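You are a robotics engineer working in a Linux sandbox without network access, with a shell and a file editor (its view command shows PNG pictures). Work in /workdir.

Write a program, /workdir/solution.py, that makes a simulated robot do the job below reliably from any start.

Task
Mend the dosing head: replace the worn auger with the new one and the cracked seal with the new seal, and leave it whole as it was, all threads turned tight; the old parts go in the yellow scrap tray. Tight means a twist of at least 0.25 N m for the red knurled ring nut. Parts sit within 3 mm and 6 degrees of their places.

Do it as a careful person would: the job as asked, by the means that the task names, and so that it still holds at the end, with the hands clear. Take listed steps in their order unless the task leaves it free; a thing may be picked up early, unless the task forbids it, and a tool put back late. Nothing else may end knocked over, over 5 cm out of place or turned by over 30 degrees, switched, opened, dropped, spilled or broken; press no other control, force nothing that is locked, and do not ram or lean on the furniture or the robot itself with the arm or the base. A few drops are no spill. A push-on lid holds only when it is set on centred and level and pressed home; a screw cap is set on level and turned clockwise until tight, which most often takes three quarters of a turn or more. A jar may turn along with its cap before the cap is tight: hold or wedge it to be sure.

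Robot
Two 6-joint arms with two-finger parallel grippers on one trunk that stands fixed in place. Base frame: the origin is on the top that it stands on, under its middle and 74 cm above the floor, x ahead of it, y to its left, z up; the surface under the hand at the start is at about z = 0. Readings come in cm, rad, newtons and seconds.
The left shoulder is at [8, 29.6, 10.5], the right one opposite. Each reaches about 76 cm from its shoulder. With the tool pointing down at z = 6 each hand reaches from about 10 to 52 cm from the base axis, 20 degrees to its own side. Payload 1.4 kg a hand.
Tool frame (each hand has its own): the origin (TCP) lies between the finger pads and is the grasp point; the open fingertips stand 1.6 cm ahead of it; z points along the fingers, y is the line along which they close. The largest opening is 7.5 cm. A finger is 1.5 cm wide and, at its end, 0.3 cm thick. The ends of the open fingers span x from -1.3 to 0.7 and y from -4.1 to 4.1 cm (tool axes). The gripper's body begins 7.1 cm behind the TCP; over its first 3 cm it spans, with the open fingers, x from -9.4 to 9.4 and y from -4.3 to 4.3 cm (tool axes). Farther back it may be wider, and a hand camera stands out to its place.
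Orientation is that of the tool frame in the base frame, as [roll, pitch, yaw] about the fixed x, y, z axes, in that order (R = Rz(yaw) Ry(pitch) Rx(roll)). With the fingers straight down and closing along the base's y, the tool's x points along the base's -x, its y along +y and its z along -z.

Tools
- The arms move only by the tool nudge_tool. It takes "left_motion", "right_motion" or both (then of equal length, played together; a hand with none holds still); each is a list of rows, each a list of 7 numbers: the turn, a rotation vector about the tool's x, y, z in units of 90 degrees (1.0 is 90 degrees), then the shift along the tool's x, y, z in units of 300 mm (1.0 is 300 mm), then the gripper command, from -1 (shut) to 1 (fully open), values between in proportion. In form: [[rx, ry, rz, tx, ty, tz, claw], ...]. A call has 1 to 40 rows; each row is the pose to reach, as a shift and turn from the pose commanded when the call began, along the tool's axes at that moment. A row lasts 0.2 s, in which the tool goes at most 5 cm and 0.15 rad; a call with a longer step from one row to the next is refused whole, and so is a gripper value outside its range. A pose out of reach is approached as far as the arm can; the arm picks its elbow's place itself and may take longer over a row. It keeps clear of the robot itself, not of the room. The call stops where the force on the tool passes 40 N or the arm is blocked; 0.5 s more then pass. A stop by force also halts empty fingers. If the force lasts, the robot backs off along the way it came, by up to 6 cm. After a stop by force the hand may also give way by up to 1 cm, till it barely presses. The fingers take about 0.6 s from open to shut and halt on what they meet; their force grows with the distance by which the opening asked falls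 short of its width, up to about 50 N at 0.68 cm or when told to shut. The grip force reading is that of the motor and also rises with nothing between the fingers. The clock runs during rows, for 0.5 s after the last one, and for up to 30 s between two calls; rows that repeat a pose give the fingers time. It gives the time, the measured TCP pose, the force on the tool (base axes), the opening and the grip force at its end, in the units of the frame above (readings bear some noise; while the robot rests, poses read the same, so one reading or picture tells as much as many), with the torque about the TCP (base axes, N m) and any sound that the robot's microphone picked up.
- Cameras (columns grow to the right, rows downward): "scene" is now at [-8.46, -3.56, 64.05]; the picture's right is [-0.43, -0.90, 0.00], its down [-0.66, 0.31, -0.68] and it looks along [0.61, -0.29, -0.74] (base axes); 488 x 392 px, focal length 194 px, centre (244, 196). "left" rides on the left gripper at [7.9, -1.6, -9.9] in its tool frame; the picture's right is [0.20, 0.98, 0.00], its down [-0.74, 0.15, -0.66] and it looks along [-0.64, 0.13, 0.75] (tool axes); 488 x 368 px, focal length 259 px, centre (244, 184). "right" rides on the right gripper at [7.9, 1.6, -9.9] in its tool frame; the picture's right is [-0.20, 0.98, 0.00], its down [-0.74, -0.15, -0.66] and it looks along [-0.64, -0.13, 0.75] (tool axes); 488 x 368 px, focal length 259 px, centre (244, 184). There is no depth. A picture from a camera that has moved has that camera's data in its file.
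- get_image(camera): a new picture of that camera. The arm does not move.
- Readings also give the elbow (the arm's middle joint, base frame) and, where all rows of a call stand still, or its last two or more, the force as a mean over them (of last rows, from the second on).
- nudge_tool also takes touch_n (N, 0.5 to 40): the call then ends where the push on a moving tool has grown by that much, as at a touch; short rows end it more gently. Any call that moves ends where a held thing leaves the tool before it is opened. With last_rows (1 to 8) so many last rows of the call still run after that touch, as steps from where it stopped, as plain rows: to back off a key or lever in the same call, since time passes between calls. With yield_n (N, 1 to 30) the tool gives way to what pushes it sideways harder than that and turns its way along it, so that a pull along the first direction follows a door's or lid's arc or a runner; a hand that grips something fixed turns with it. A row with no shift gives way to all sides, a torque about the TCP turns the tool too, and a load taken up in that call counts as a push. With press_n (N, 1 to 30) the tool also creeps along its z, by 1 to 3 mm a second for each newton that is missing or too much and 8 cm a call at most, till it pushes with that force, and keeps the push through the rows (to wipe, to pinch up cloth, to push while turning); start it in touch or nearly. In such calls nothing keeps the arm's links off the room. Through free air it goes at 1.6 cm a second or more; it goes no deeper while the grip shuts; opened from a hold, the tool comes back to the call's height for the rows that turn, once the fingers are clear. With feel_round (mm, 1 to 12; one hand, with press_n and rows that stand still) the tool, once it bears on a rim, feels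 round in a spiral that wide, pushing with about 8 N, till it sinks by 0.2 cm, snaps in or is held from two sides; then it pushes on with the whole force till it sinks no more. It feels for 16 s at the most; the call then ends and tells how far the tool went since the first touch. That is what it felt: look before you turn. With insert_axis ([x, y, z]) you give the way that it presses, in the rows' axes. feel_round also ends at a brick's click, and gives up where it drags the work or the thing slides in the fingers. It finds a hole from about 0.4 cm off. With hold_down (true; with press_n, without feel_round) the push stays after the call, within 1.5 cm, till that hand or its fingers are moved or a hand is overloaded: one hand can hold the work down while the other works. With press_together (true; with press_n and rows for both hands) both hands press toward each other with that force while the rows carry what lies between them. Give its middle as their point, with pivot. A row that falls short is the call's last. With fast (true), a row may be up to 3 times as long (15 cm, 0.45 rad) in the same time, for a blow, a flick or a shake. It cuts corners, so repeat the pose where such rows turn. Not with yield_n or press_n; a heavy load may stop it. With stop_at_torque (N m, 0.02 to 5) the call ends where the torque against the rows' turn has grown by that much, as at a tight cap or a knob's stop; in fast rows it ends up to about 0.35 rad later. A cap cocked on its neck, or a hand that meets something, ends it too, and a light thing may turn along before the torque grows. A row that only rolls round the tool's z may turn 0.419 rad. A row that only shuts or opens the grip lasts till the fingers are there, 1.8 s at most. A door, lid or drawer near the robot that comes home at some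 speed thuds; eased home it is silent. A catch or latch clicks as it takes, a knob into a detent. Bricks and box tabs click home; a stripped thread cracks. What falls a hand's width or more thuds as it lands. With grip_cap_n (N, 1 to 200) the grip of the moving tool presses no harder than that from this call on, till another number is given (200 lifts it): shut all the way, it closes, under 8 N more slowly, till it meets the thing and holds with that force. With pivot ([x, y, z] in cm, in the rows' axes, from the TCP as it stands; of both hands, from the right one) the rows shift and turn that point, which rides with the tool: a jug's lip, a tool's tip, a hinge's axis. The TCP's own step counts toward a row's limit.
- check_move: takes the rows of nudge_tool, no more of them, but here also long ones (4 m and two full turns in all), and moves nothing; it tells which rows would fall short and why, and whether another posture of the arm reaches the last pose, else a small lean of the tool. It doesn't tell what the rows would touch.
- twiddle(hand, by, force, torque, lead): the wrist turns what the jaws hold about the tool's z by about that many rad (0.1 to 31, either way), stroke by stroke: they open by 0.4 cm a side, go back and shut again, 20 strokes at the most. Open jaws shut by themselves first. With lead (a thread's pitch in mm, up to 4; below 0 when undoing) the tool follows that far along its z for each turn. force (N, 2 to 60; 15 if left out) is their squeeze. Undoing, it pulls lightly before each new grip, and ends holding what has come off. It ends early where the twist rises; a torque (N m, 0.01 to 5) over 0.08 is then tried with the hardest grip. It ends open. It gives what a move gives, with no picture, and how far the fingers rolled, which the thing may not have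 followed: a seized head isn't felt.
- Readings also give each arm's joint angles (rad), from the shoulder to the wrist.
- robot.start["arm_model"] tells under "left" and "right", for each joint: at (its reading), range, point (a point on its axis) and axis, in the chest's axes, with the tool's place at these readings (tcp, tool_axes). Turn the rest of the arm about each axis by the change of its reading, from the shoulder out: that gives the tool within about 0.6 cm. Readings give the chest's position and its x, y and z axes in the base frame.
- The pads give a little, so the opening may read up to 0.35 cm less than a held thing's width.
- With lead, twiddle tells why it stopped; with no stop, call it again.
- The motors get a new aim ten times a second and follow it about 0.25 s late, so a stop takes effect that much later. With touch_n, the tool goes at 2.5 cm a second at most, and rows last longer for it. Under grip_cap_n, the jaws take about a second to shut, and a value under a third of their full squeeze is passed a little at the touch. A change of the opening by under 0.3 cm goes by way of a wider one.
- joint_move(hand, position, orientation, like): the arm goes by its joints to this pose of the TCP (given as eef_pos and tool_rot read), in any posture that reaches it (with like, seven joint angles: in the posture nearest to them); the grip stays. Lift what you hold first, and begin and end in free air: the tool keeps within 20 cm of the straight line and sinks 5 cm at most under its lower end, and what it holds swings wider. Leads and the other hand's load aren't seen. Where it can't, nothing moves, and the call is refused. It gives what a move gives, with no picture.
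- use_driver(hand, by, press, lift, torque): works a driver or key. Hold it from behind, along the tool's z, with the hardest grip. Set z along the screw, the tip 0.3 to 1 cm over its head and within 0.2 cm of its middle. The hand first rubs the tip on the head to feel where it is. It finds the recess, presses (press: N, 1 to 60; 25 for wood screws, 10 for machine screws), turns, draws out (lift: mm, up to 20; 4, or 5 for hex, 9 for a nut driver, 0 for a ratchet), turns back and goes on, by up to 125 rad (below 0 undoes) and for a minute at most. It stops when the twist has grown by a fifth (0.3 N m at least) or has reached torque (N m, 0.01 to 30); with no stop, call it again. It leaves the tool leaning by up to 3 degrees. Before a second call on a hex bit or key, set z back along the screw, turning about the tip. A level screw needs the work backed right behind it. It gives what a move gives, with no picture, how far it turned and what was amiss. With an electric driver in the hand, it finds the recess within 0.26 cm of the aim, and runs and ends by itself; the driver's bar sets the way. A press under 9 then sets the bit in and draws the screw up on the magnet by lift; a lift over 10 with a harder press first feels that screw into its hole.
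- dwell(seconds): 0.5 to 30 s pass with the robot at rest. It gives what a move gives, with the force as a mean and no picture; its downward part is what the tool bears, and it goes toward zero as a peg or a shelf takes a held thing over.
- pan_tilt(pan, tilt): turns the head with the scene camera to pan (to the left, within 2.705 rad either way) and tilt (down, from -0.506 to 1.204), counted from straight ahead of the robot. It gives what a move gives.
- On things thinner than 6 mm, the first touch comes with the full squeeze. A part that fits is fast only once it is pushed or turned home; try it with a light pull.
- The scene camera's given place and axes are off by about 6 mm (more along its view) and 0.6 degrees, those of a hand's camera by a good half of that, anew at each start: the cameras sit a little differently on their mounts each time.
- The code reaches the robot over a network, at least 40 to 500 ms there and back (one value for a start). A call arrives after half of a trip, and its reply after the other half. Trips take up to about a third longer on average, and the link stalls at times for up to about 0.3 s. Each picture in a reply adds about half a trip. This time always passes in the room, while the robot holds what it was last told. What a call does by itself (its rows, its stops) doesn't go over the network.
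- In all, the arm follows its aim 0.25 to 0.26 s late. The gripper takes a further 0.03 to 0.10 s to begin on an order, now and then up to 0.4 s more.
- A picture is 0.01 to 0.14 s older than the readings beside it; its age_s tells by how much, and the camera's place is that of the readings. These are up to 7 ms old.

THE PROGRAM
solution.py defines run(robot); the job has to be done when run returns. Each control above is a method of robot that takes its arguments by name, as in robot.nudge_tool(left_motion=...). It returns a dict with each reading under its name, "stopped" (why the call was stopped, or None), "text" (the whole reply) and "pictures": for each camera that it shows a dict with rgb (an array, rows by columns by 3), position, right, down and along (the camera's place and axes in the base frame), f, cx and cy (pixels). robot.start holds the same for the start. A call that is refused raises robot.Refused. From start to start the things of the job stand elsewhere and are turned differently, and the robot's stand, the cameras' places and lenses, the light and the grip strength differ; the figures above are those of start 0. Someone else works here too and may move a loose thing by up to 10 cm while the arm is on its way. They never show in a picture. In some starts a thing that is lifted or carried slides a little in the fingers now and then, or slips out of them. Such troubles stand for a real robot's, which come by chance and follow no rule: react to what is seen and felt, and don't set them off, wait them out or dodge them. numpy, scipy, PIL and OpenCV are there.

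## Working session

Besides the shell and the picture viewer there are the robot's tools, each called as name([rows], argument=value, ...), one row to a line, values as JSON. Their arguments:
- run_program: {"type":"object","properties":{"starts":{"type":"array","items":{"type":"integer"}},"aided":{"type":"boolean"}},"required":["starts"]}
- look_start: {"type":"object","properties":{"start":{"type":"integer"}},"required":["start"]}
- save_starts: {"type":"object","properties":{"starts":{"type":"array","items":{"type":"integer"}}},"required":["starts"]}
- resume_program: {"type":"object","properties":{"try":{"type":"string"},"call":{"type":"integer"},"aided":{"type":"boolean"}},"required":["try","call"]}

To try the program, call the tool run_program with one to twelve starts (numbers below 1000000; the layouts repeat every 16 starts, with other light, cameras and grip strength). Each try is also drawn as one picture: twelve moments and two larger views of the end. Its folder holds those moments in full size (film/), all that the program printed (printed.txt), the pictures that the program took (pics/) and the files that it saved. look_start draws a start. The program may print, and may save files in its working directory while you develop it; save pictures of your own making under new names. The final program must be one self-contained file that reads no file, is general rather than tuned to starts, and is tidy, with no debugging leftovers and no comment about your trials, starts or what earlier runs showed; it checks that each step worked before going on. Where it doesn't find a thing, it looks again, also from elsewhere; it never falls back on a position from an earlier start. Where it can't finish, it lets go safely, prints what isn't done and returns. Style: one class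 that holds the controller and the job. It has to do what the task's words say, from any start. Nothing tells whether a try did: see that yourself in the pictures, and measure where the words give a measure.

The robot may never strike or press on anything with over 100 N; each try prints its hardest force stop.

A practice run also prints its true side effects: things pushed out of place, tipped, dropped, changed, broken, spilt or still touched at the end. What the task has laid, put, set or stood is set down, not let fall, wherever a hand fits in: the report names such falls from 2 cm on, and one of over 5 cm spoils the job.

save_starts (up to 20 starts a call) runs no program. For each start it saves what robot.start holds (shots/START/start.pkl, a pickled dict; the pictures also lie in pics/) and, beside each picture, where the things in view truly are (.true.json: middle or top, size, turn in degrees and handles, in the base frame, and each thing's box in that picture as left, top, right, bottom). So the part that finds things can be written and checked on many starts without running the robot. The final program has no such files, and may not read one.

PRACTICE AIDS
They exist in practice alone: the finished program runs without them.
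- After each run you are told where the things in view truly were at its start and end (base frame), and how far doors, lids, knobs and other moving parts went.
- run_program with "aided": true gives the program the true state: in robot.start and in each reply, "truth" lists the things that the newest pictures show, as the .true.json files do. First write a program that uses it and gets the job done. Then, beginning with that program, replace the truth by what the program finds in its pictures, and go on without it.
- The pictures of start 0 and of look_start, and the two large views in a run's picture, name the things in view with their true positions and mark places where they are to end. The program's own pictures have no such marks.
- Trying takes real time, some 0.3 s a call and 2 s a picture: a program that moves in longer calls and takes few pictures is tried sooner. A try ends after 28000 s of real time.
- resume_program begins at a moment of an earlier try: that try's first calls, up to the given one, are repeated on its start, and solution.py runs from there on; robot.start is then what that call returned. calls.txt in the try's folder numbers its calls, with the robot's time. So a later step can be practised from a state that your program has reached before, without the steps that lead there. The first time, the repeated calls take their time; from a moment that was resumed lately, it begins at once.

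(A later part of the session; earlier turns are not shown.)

View /workdir/runs/064_start162/film.png

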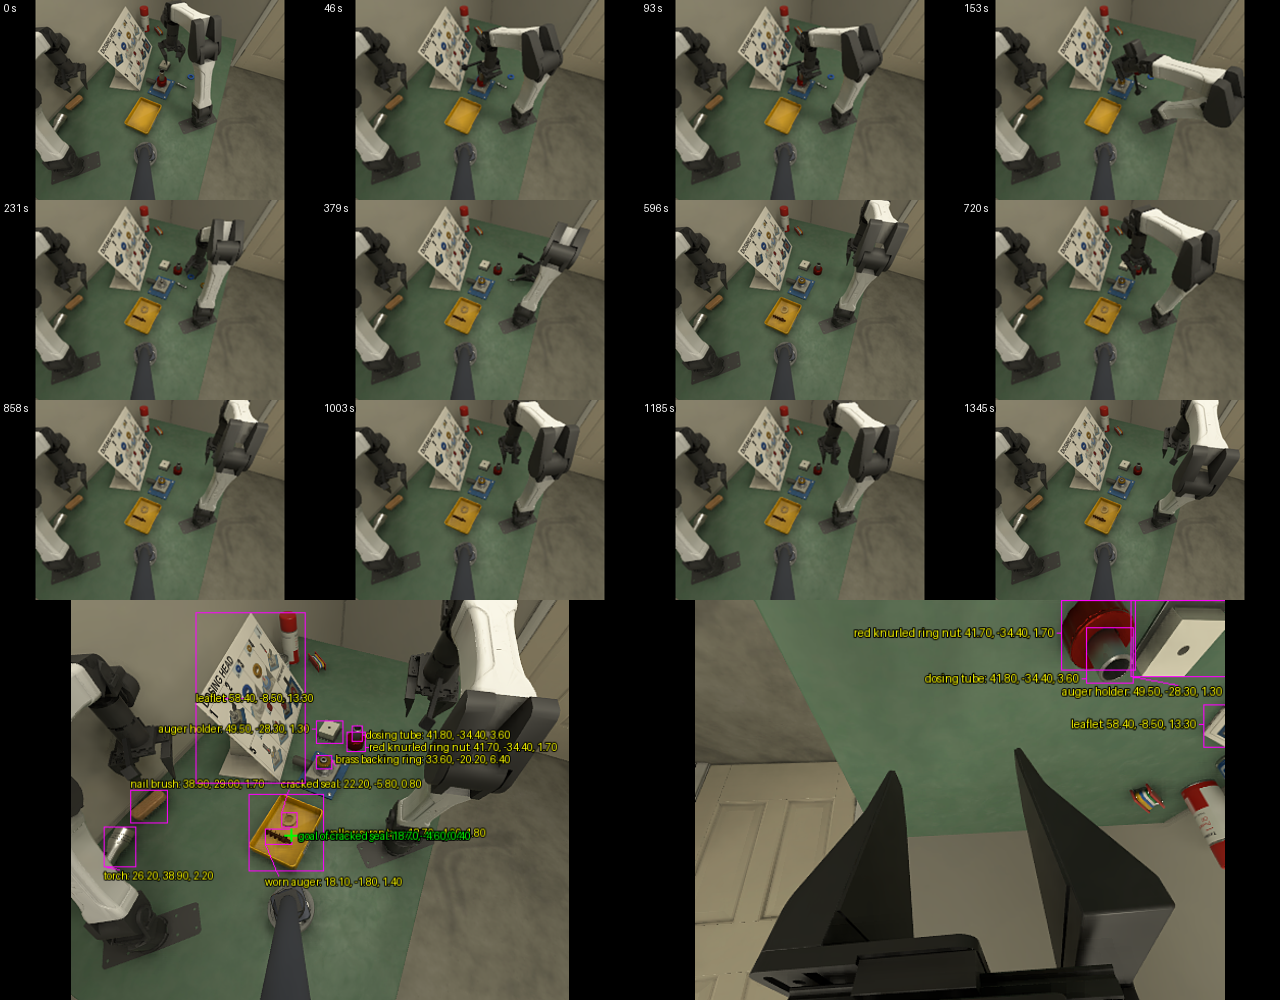

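View /workdir/runs/064_start167/film.png

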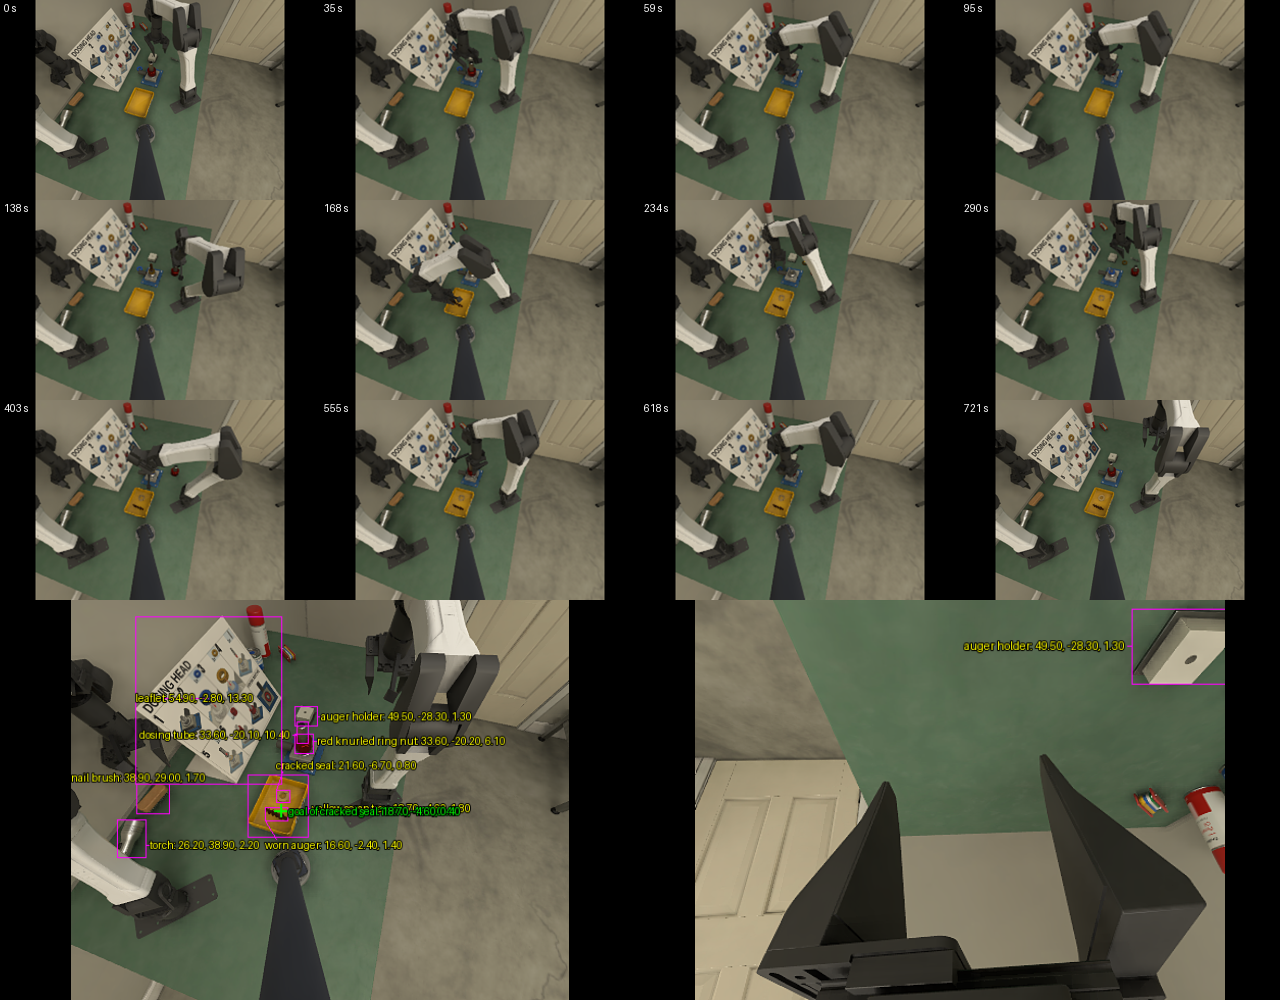

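```bash
cd /workdir; sed -n 520,1060p solution.py
```

```text
            if not done:
                return False
        return True

    def track(self, way, free=True, push=None, **options):
        """Go through these joint angles, each joint led by its friction lag.

        free says that nothing is touched, so that what the arm falls short by is not a push.
        push is a force (N) and a point of the tool: the joints are wound up by as much more as
        it takes to bear on that point with that force.
        """
        lead, run, last, aims = np.clip(self.lead, -PLAY, PLAY), np.zeros(6), self.joints, []
        for index, joints in enumerate(way):
            step, last = joints - last, joints
            run = np.where(run * step > 0, run + step, step)
            lead = np.where(abs(run) > 0.002, PLAY * np.sign(run), lead)
            aims.append(joints + lead)
            if push is not None:
                torque = self.jacobian(joints, push[1])[1][:3].T @ push[0] / 100
                aims[-1] += torque / STIFFNESS * min(1, (index + 1) / 3)
        done = self.play(aims + aims[-1:], **options)
        if done and free and (abs(self.lead).max() < 0.07 or norm(self.force) < 6):
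            self.lead = np.where(abs(run) > 0.02, PLAY * np.sign(run), np.clip(self.lead, -PLAY, PLAY))
        return done

    @staticmethod
    def paces(change, step):
        """The shares of a move at which its rows lie; a brisk one is eased to its end."""
        rows = max(norm(change[:3]) / step, norm(change[3:]) / 0.09, 0.01)
        if rows < 0.7 or step < 1:
            return np.linspace(0, 1, int(rows) + 2)[1:]
        return np.r_[np.linspace(0, rows - 0.6, int(rows - 0.6) + 2)[1:], rows - 0.15, rows] / rows

    def through(self, poses, within=1.8, **options):
        way = [self.joints]
        for pose in poses:
            way.append(self.near(pose, way[-1]))
        return self.track(way[1:], **options) and norm((self.pose - poses[-1])[:3, 3]) < within

    def line(self, goal, step=2.5, **options):
        """Move the tool straight to the goal, by step (cm) a row."""
        change = between(self.pose, goal)
        return self.through([moved(self.pose, *np.split(change * share, 2))
                             for share in self.paces(change, step)], **options)

    def settle(self, goal, point=(0, 0, 0), within=(0.15, 0.15, 0.3), tries=3):
        """Run up to the goal with every joint, as for a descent, till a point of the tool is over its own."""
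        joints = self.near(goal, self.joints)
        sense = np.where(self.near(moved(goal, -Z), joints) > joints - 0.002, 1, -1)
        for _ in range(tries):
            if norm((put(self.pose, point) - put(goal, point)) / within) < 1:
                return
            self.track([joints - sense * back for back in (0.024, 0.024, 0.018, 0.012, 0.006, 0)])

    def roll(self, angle, step=0.39, **options):
        """Turn the tool about its own z. Returns False if it was stopped."""
        angles = np.r_[np.linspace(0, angle, int(abs(angle) / step) + 2)[1:], angle]
        rows = [[0, 0, turn / (np.pi / 2), 0, 0, 0, self.claw] for turn in angles]
        goal = self.forward(self.joints + self.lead - self.zero) @ frame(turn=angle * Z)
        aim = self.solve(goal, self.joints - self.zero) if self.send(rows, **options) else None
        self.lead = np.zeros(6) if aim is None else aim + self.zero - self.joints
        return aim is not None

    def grip(self, gap, force=200):
        """Set the fingers to this opening; 0 shuts them on what lies between, with that force."""
        if (abs(self.lead) > PLAY + 0.004).any():
            self.play([self.joints + np.clip(self.lead, -PLAY, PLAY)])
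        self.claw = float(np.clip(2 * gap / FULL_GAP - 1, -1, 1))
        for _ in range(3):
            self.play([self.joints + self.lead] * 2, grip_cap_n=force)
            if gap > 0 or self.reply["right_finger_force"] > min(force, 50) / 2:
                return

    def raised(self, pose, height, margin=0.05):
        """A posture with the TCP over the pose at that height, leaning outward as needed."""
        across = np.cross(toward(self.heading(pose[:3, 3])), Z)
        for lean in np.arange(0, 61, 5) * DEG:
            joints = self.posture(moved(pose, Z * max(0, height - pose[2, 3]), across * lean), margin)
            if joints is not None:
                return joints
        return None

    def crossing(self, start, end):
        change = between(self.forward(start), self.forward(end))
        change[3:] = Z * max(norm(change[3:]), 0.7 * abs(end - start).max())
        return [start + (end - start) * share for share in self.paces(change, 3.0)]

    def travel(self, goal):
        """Go to a pose in free air: up, across no higher than is safe, and down."""
        end = self.posture(goal, 0.03)
        if end is None:
            raise Setback("a pose is out of reach")
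        points = hand_points(self.gap)
        if self.held:
            points = np.vstack([points, put(self.held.in_hand, self.held.hull)])
        for height in np.arange(min(self.pose[2, 3], goal[2, 3]), 30, 1.5):
            ends = [self.raised(self.pose, height, 0), self.raised(goal, height, 0.02)]
            if ends[0] is None or ends[1] is None:
                continue
            across = self.crossing(*ends)
            swept = np.vstack([put(self.forward(joints), points) for joints in ends + across])
            if self.is_clear(swept):
                way = self.crossing(self.joints, ends[0]) + across + self.crossing(ends[1], end)
                way = [b for a, b in zip([self.joints] + way, way) if abs(b - a).max() > 1e-3]
                if not self.track(way + [end]):
                    raise Setback(f"the arm was stopped on its way: {self.reply['stopped']}")
                return
        raise Setback("there is no clear way for the hand")

    def stand_off(self, heading=-30 * DEG):
        """Take the hand up and aside, out of the scene camera's way."""
        self.travel(hand(self.base + 24 * toward(heading) + Z * 22, heading, 20 * DEG))

    def is_clear(self, points, floor=4.5, margin=1.3):
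        return points[:, 2].min() > floor and not any(
            ((norm(points[:, :2] - place[:2]) < radius + margin) & (points[:, 2] < height + margin)).any()
            for place, radius, height in self.posts.values())

    # ------------------------------------------------------------ sight

    def look(self, camera="right"):
        picture = self.robot.get_image(camera=camera)["pictures"][camera]
        view = SimpleNamespace(rgb=picture["rgb"].astype(np.float32), focal=picture["f"],
                               centre=np.array([picture["cx"], picture["cy"]]),
                               pose=camera_pose(picture), camera=camera, gap=self.gap)
        if camera == "right":
            aim = self.joints + self.lead
            self.note_pose(view.pose @ inverse(self.given_mount))
            self.lead = aim - self.joints
            view.reading = self.joints - self.zero
            view.pose = self.pose @ self.mount
        self.classify(view)
        self.views.append(view)
        return view

    def classify(self, view):
        """Add to a view the masks of the materials, of the ground and of what the hand leaves open."""
        camera, (red, blue) = view.camera, tints(view.rgb)
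        if camera not in self.table_tint:
            green = (red < -0.08) & (blue < -0.05) & (red + blue < -0.25)
            self.table_tint[camera] = np.median(red[green]), np.median(blue[green])
        view.masks = colours(red - self.table_tint[camera][0], blue - self.table_tint[camera][1])
        view.ground = view.masks["table"].copy()
        if self.head is not None:
            on_plate = silhouette(view, [box(7.9, 6.4, 0, 0.8)], self.head) > 0
            view.ground |= on_plate & (red < self.table_tint[camera][0] + 0.05)
        view.bare = cv2.erode(np.uint8(view.ground), np.ones((5, 5)))
        # In shade the tray has the tint of the cracked seal or of the worn auger, but it is lighter than the auger.
        view.tray = view.masks["yellow"] | view.masks["tan"] | view.masks["rust"]
        view.masks["rust"] &= view.rgb[..., 1] < 0.6 * np.median(np.r_[view.rgb[view.masks["table"], 1], 100])
        view.tray &= ~view.masks["rust"]
        view.ground |= view.tray & ~view.masks["tan"]
        view.light = np.log(view.rgb.mean(2) + 6)
        view.open = np.ones(red.shape, bool)
        if camera == "right":
            gripper = [finger(-1, view.gap), finger(1, view.gap), box(2, 9, -9, -7.1)]
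            hidden = silhouette(view, gripper, view.pose @ inverse(self.mount))
            view.open = cv2.dilate(hidden, np.ones((3, 3))) == 0

    def match(self, view, inside, outside, level, core, rim, headings):
        """How well each place on a level shows a shape of one mask within a rim of another.

        core and rim are masks over a pattern's own coordinates. Returns the places, and at each
        the best score and its heading.
        """
        places = CELLS + self.base + Z * level
        pixels = project(view, places)
        inner, outer = sample(inside, pixels), sample(outside, pixels)
        x, y = np.meshgrid(*[np.arange(-10, 10.01, CELL)] * 2)
        scores = []
        for heading in headings:
            along, across = x * np.cos(heading) + y * np.sin(heading), y * np.cos(heading) - x * np.sin(heading)
            kernels = [np.float32(shape(along, across)) for shape in (core, rim)]
            scores.append(np.prod([cv2.filter2D(image, -1, kernel / kernel.sum())
                                   for image, kernel in zip((inner, outer), kernels)], 0))
        return places, np.max(scores, 0), np.asarray(headings)[np.argmax(scores, 0)]

    def find_head(self):
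        """Find the head's blue plate with the scene camera, moving the arm if it is in the way."""
        def within(x, y):
            return lambda along, across: (abs(along) < x) & (abs(across) < y)

        for heading in (None, -30 * DEG, 60 * DEG):
            if heading is not None:
                self.stand_off(heading)
            view = self.look("scene")
            places, scores, headings = self.match(
                view, view.masks["plate"], view.masks["table"], 0.8,
                lambda *at: within(7.4, 5.9)(*at) & ~within(4.6, 3.9)(*at),
                lambda *at: within(9, 7.5)(*at) & ~within(7.8, 6.3)(*at), np.arange(0, 180, 5) * DEG)
            best = np.unravel_index(scores.argmax(), scores.shape)
            if scores[best] > 0.25:
                self.head = frame(places[best] * [1, 1, 0], headings[best] * Z)
                self.posts["head"] = self.head[:3, 3], 3.2, TUBE_FOOT + TUBE_LENGTH
                return
        raise Setback("the dosing head was not found")

    def sight_head(self, view, rough):
        """Fit the closed head in a picture, allowing for an arm that is not yet calibrated."""
        start, masks = self.head, view.masks
        if rough:
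            nut = project(view, put(start, Z * (NUT_FOOT + NUT_HEIGHT / 2)))
            _, _, sizes, middles = cv2.connectedComponentsWithStats(np.uint8(masks["red"]))
            blob = np.argmin(norm(middles - nut)[1:] + 1000 * (sizes[1:, 4] < 900)) + 1
            start = moved(start, np.subtract(*on_level(view, [middles[blob], nut], NUT_FOOT + 2)))
        shapes = [([PLATE], masks["plate"], masks["table"]),
                  ([NUT + Z * NUT_FOOT], masks["red"], ~masks["red"] & (view.rgb.max(2) > 60))]
        return fit(view, shapes, start, freedoms(2.0, 0.1), (16, 10, 6, 3, 2, 2))

    def calibrate(self):
        """Find the joints' zeros, the hand camera's true mount and the head's place."""
        sightings, first_guess = [], self.head
        for offset, lean, distance, height in SURVEY:
            heading = self.heading(self.head[:3, 3]) + offset * DEG
            place = self.head[:3, 3] - distance * toward(heading) + Z * height
            joints = self.raised(hand(place, heading, lean * DEG), height)
            if joints is None:
                continue
            self.travel(self.forward(joints))
            view = self.look()
            seen = self.sight_head(view, rough=not sightings)
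            if seen.points > 110:
                doubt = 0.5 * seen.doubt + np.diag([0.08] * 3 + [0.003] * 3) ** 2
                sightings.append((view, inverse(view.pose) @ seen.pose,
                                  np.linalg.inv(np.linalg.cholesky(doubt))))
                self.adjust(sightings, first_guess)
        if len(sightings) < 4:
            raise Setback("the hand camera did not get enough good views of the head")
        for view in self.views:
            self.classify(view)
        motor = lattice((-0.7, 0, 0.7), (7, 8, 9), [2.5])
        sides = [self.head, self.head @ frame(turn=np.pi * Z)]
        self.head = min(sides, key=lambda head: sum(
            sample(view.bare, project(view, put(head, motor))[None]).sum() for view in self.views))

    def adjust(self, sightings, first_guess):
        """Fit the zeros, the mount and the head to the sightings and to the fingertips' pixels."""
        doubts = np.r_[0.01, 0.02, 0.02, 0.03, 0.03, 0.06, [0.4] * 3, [0.007] * 3, 1.0, 1.0, 0.1]
        views = [view for view, _, _ in sightings]
        tips = np.array([[0.75, side * (self.gap / 2 + 0.155), 1.58] for side in (-1, 1)])
        eye = SimpleNamespace(pose=self.mount, focal=views[0].focal, centre=views[0].centre)
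        tip_pixels = [fingertip(views, guess) for guess in project(eye, tips)] if len(views) > 3 else None

        def model(amounts):
            zero, shift, turn, place, heading = np.split(amounts * doubts, [6, 9, 12, 14])
            return (zero, moved(self.given_mount, shift, turn),
                    moved(first_guess, np.r_[place, 0], heading * Z))

        def misses(amounts):
            zero, eye.pose, head = model(amounts)
            parts = [weights @ between(head, self.forward(view.reading + zero) @ eye.pose @ seen)
                     for view, seen, weights in sightings]
            if tip_pixels is not None:
                parts.append((project(eye, tips) - tip_pixels).ravel() / 0.6)
            return np.concatenate(parts + [amounts])

        zero, self.mount, self.head = model(
            least_squares(misses, np.zeros(len(doubts)), loss="soft_l1", f_scale=2.5).x)
        self.joints = self.joints - self.zero + zero
        self.pose, self.zero = self.forward(self.joints), zero
        self.posts["head"] = self.head[:3, 3], *self.posts["head"][1:]
        for view in self.views:
            if view.camera == "right":
                view.pose = self.forward(view.reading + zero) @ self.mount

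    # ------------------------------------------------------------ room on the table

    def fixed_height(self, points, margin=0.0):
        """The height of the head's plate, block or motor at each point, 0 beside them."""
        x, y, _ = np.moveaxis(put(inverse(self.head), points), -1, 0)
< truncated lines 272-273 >
...n FIXED], 0)

    def blocked(self, points):
        """Which points may lie in something: no picture shows bare ground behind or under them."""
        column = points[..., None, :] * [[1, 1, share] for share in (0, 0.3, 0.6, 1)]
        flat = column.reshape(len(points), -1, 3)
        bare = np.max([sample(view.bare, project(view, flat)) for view in self.views[-14:]], 0)
        fixed = self.fixed_height(points, 0.3)
        taken = np.where(fixed > 1, False, bare.reshape(column.shape[:-1]).max(-1) < 0.9)
        taken |= points[..., 2] < self.fixed_height(points) + 0.3 * (fixed > 1) * fixed
        taken |= (points[..., 2] < 0.6) & (self.fixed_height(points, 0.4) > 0)
        for place, radius, height in self.posts.values():
            taken |= (norm((points - place)[..., :2]) < radius) & (points[..., 2] < height)
        return taken

    def roomiest(self, choices):
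        """Of (cost, opening, tool poses) choices, the cheapest that is in reach and leaves room for the hand.

        Returns its opening and its first pose. After setbacks it asks for more room and varies.
        """
        points = np.array([np.vstack([put(pose, hand_points(gap + 0.4 + 0.3 * self.setbacks)) for pose in poses])
                           for _, gap, poses in choices])
        taken = self.blocked(points)
        if self.tray is not None:
            taken &= (abs(put(inverse(self.tray), points)[..., :2]) > TRAY_ROOM).any(-1)
        crowding = (taken * np.interp(points[..., 2], [3, 12], [1, 0.05])).sum(1)
        variety = 0.4 * self.setbacks * np.random.default_rng(self.setbacks).random(len(choices))
        for index in np.argsort(crowding + variety + [choice[0] for choice in choices]):
            _, gap, poses = choices[index]
            if all(self.posture(moved(pose, Z * up)) is not None for pose in poses for up in (3, 0)):
                return gap, poses[0]
        raise Setback("there is no grip within reach")

    def free_spots(self, off_head):
        """Places within easy reach that have bare table round them, the best first."""
        places = (CELLS + self.base)[::2, ::2]
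        bare = ~self.blocked(places + Z * 0.3) & (self.fixed_height(places) == 0)
        room = cv2.distanceTransform(np.uint8(bare), cv2.DIST_L2, 5)[::3, ::3] * 2 * CELL
        places = places[::3, ::3]
        reach, off = norm(places - self.base), norm(places - self.head[:3, 3])
        good = (reach > 23) & (reach < 42) & (off > off_head) & (room > 3.5)
        if not good.any():
            raise Setback("there is no free place on the table")
        return places[good][np.argsort((0.05 * (reach + off) - np.minimum(room, 7))[good])]

    def find_tray(self):
        """The pose of the scrap tray: the middle of its floor, with x along its long sides."""
        if self.setbacks:
            self.stand_off()
        view = self.look("scene")
        places = CELLS + self.base + Z * 2.5
        yellow = np.uint8(sample(view.masks["yellow"], project(view, places)) > 0.5)
        patches = cv2.findContours(cv2.dilate(yellow, np.ones((3, 3))), cv2.RETR_EXTERNAL, cv2.CHAIN_APPROX_SIMPLE)[0]
        for middle, sides, angle in map(cv2.minAreaRect, patches):
            if 11 < min(sides) * CELL < 18 and 14 < max(sides) * CELL < 22:
                place = places[round(middle[1]), round(middle[0])] * [1, 1, 0] + Z * TRAY_FLOOR
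                return frame(place, (angle + 90 * (sides[1] > sides[0])) * DEG * Z)
        raise Setback("the scrap tray is not in view")

    # ------------------------------------------------------------ finding the parts

    def look_at(self, place, offset=0.0, distance=9.0):
        """Point the fingers at a place from some way off and take a picture."""
        for farther, turn, lean in lattice((0, 4, 8, 12), (offset, 0), (0, 10, -10, 20, -20, 30, 40, 50, 60)):
            pose = hand(place, self.heading(place) + turn, lean * DEG) @ frame(-Z * (distance + farther))
            points = put(pose, hand_points(self.gap))
            _, behind, height = put(inverse(self.head), points).T
            if (behind < LEAFLET + height / 2).all() and self.is_clear(points) and self.posture(pose) is not None:
                self.travel(pose)
                break
        return self.look()

    def sight(self, view, part, start, shift=0.4, tilts=(0.02, 0.12)):
        """Fit a part in a picture near its start pose. Returns its pose, or None.

        It counts as tilted, or after a fall as lying on its side, only if that fits far better
        and the part's colour ends at that outline.
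        """
        if part.marks is AUGER:
            middle, heading = put(start, Z * AUGER_LENGTH / 2), bearing(start[:3, 2])
            middle[2] = self.fixed_height(middle) + AUGER_RADIUS + 0.15
            score, pose = max((fit_auger(view, part.colour, lying(middle, heading + flip),
                                         freedoms((0.5, 0.5, 0.15), 0.12)[:, [0, 1, 2, 5]]) for flip in (0, np.pi)),
                              key=lambda seen: seen[0])
            return pose if score > 0.56 else None
        mask = view.masks[part.colour] & view.open
        shapes = [([part.marks], mask, ~mask & view.open)]
        trials = [(start, tilt) for tilt in tilts]
        if part.fell and not self.on_head(part):
            pixel, (radius, _, height) = project(view, middle_of(part, start)), part.marks.max(0)
            trials.append((frame(on_level(view, pixel, height / 2) * [1, 1, 0]), tilts[0]))
            trials += [(lying(on_level(view, pixel, radius), turn * DEG, height), 0.2) for turn in range(0, 180, 30)]
        usual, *unusual = (fit(view, shapes, pose, freedoms(shift, tilt), (12, 6, 3, 2, 2)) for pose, tilt in trials)
        unusual = [seen for seen in unusual
                   if share_round(view, silhouette(view, [part.marks], seen.pose), mask, 2) < 0.3]
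        seen = max([usual] + unusual, key=lambda seen: seen.share + 0.25 * (seen is usual))
        return seen.pose if seen.points > 25 and seen.share > 0.3 else None

    def spots(self, view, part):
        """The poses that the patches of a part's colour and size in a picture suggest."""
        if part.marks is AUGER:
            return self.auger_spots(view, part)
        count, labels, boxes, middles = cv2.connectedComponentsWithStats(
            np.uint8(view.masks[part.colour] & view.open))
        poses = []
        for label in np.nonzero(boxes[1:, 4] > 25)[0] + 1:
            middle = part.marks[:, 2].mean()
            place = on_level(view, middles[label], middle)
            for _ in range(2):
                place = on_level(view, middles[label], middle + self.fixed_height(place))
            pose = frame(place - Z * middle)
            size = boxes[label, 4] / (silhouette(view, [part.marks], pose).sum() + 1)
            if (0.25 < size < 1.4 and 12 < norm(place - self.base) < 64
                    and share_round(view, labels == label, view.ground, 3) > 0.3):
                poses.append(pose)
        return poses

    def auger_spots(self, view, part):
        places = (CELLS + self.base)[::2, ::2]
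        places = places + Z * (AUGER_RADIUS + self.fixed_height(places))[..., None]
        pixels = project(view, places)
        places = places[(sample(view.masks[part.colour] & view.open, pixels) > 0.5) & (places[..., 2] < 2)
                        & (sample(cv2.blur(np.float32(view.ground), (31, 31)), pixels) > 0.2)]
        if len(places) == 0:
            return []
        headings = np.arange(0, 360, 12) * DEG
        scores = np.array([likeness(view, part.colour, places, np.tile(toward(heading), (len(places), 1)))
                           for heading in headings])
        heading, place = np.unravel_index(scores.argmax(), scores.shape)
        pose = self.sight(view, part, lying(places[place], headings[heading]))
        return [] if pose is None else [pose]

    def guesses(self, part):
        """Where a part may be: where it was last, where the pictures suggest, then all over the table."""
        if part.pose is not None:
            yield part.pose
        for view in self.views[:-15:-1]:
            yield from self.spots(view, part)
        for reach, heading, offset in SEARCH:
            yield from self.spots(self.look_at(self.base + reach * toward(heading * DEG), offset * DEG, 17), part)
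            if heading < -30:
                yield from self.spots(self.look("scene"), part)

    def locate(self, part):
        """Look closely wherever a part may be, till it is found. Returns the picture that shows it."""
        tried = []
        for first in self.guesses(part):
            pending = [first]
            while pending:
                guess = pending.pop()
                place = middle_of(part, guess)
                if any(norm(place - other) < 3 for other in tried):
                    continue
                tried.append(place)
                view = self.look_at(place, (0, 35, -35)[self.setbacks % 3] * DEG)
                pending += self.spots(view, part)
                for start in [guess] + [pose for pose in pending if norm(middle_of(part, pose) - place) < 4]:
                    pose = self.sight(view, part, start, (0.6, 0.6, 0.2))
                    if pose is not None:
                        part.pose = pose
                        return view
        raise Setback(f"the {part.name} was not found")

    def fit_plate(self, view):
        seen = fit(view, [([PLATE], view.masks["plate"], view.masks["table"])], self.head,
                   freedoms(0.2, 0.006), (5, 3, 2, 2))
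        return seen.pose if seen.points > 40 else self.head

    def sight_plate(self, view):
        """The head's pose, as calibrated and as its plate shows in this picture."""
        return moved(self.head, (self.fit_plate(view) - self.head)[:3, 3] * [0.6, 0.6, 1])

    def sight_stack(self, view):
        """The head's pose, as the brass ring on it shows in this picture."""
        mask, along = view.masks["yellow"], bearing(view.pose[:3, 2])
        seen = fit(view, [([RING + Z * self.brass.seat], mask, ~mask)], self.head,
                   freedoms((0.06, 0.3, 0.3), 0.001, frame(turn=along * Z)[:3, :3]), (12, 6, 3, 2, 2))
        return seen.pose if seen.points > 30 else self.head

    def on_head(self, part):
        return part.pose is not None and norm((part.pose - self.head)[:2, 3]) < 1.2 and part.pose[2, 2] > 0.9

    def seated(self, part):
        return self.head @ frame(Z * part.seat)

    # ------------------------------------------------------------ picking and placing

    def must(self, done, what):
        if not done:
            raise Setback(f"{what} ({self.reply['stopped'] or 'the hand fell short'})")

    def rise(self, height, step=1.5):
        goal = self.raised(self.pose, self.pose[2, 3] + height, 0)
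        return goal is not None and self.line(self.forward(goal), step)

    def way_down(self, goal):
        return [moved(goal, Z * up) for up in (2, 1.2, 0.7, 0.35, 0.15)
                if goal[2, 3] + up < self.pose[2, 3]] + [goal]

    def descend(self, goal):
        self.must(self.through(self.way_down(goal), 1.0), "the hand met something on its way down")

    def touch_down(self, goal, slack):
        """Go down, at the end step by step, till the hand bears on something within slack of the goal."""
        self.through(self.way_down(moved(goal, Z * 0.3)), free=False)
        aim, level = 0.3, (self.pose - goal)[2, 3]
        while level - aim < (0.45 if self.force[2] > 2 else 0.75) and level > -1.2 and not self.reply["stopped"]:
            aim = min(aim, level) - 0.3
            self.through([moved(goal, Z * (aim + up)) for up in (0.15, 0)], free=False)
            level = (self.pose - goal)[2, 3]
        self.must(level < slack and not self.reply["stopped"], "the hand met something on its way down")

    def lowest(self, pose, gap):
        return min(put(pose, finger(side, gap))[:, 2].min() for side in (-1, 1))

    def close_on(self, part, grasp, above=3.0, touch=False, width=None):
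        """Come down to the grasp, aimed anew by a last look, and take hold of the part.

        With touch the fingertips go down to what the part lies on, which tells how it is held.
        width is the opening to expect, if the grip is not the usual one.
        """
        self.travel(moved(grasp, Z * above))
        seen = self.sight(self.look(), part, part.pose, (0.4, 0.4, 0.3))
        if seen is None or norm(middle_of(part, seen) - middle_of(part, part.pose)) > 1.5:
            raise Setback(f"the {part.name} is no longer where it was")
        grasp, part.pose = moved(grasp, middle_of(part, seen) - middle_of(part, part.pose)), seen
        if touch:
            self.settle(moved(grasp, Z * (above - 1)), Z * TIP, (0.25, 0.25, 0.6))
            self.touch_down(grasp, 1.0)
            seen = moved(seen, Z * (self.lowest(self.pose, self.gap) - put(seen, part.hull)[:, 2].min()))
        else:
            self.descend(grasp)
            self.settle(grasp, within=(0.3, 0.3, 0.15))
        hold = inverse(self.pose) @ seen
        self.grip(0)
        if abs(self.gap - (width or part.width)) > 0.2:
            raise Setback(f"the fingers did not get hold of the {part.name}")
        # The fingers draw the part into their middle plane.
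        hold = moved(hold, turn=np.cross(hold[:3, 2], hold[:3, 2] * [1, 0, 1]))
        part.in_hand, self.held = moved(hold, -Y * hold[1, 3]), part
        self.posts.pop(part.name, None)

    def lift(self):
        """Lift the held part; one that lies partly under the motor is drawn out first."""
        x, y, z = put(inverse(self.head) @ self.pose @ self.held.in_hand, self.held.hull).T
        _, side, _, end, _ = np.add(MOTOR, 1.0)
        under = side - abs(x[(y > 6) & (y < end) & (z < 1.5)]).min(initial=side)
        if under > 0:
            self.line(moved(self.pose, self.head[:3, 0] * np.sign(x.mean()) * under + Z * 0.3), 0.6, free=False)
        self.must(self.rise(3), f"the {self.held.name} could not be lifted")
        self.check_hold(self.look())

    def check_fingers(self):
        """If the part has left the fingers, note where it may have fallen."""
        part = self.held
        if part is None or (self.gap > 0.3 and self.reply["right_finger_force"] > 5):
            return
        self.held, part.pose, part.fell = None, self.pose @ part.in_hand, True
        place = middle_of(part, part.pose) * [1, 1, 0]
        place += Z * self.fixed_height(place)
        if self.on_head(part):
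            part.pose = self.seated(part)
        else:
            part.pose = lying(place + Z * AUGER_RADIUS, 0) if part.marks is AUGER else frame(place)
        raise Setback(f"the {part.name} has slipped out of the fingers")

    def draw_off(self, height):
        """Pull the held part straight up off the head; if it sticks, leave it there."""
        start = self.pose
        if not (self.line(moved(start, Z * 2), 0.4, within=1.3) and self.line(moved(start, Z * height), 1.2)):
```

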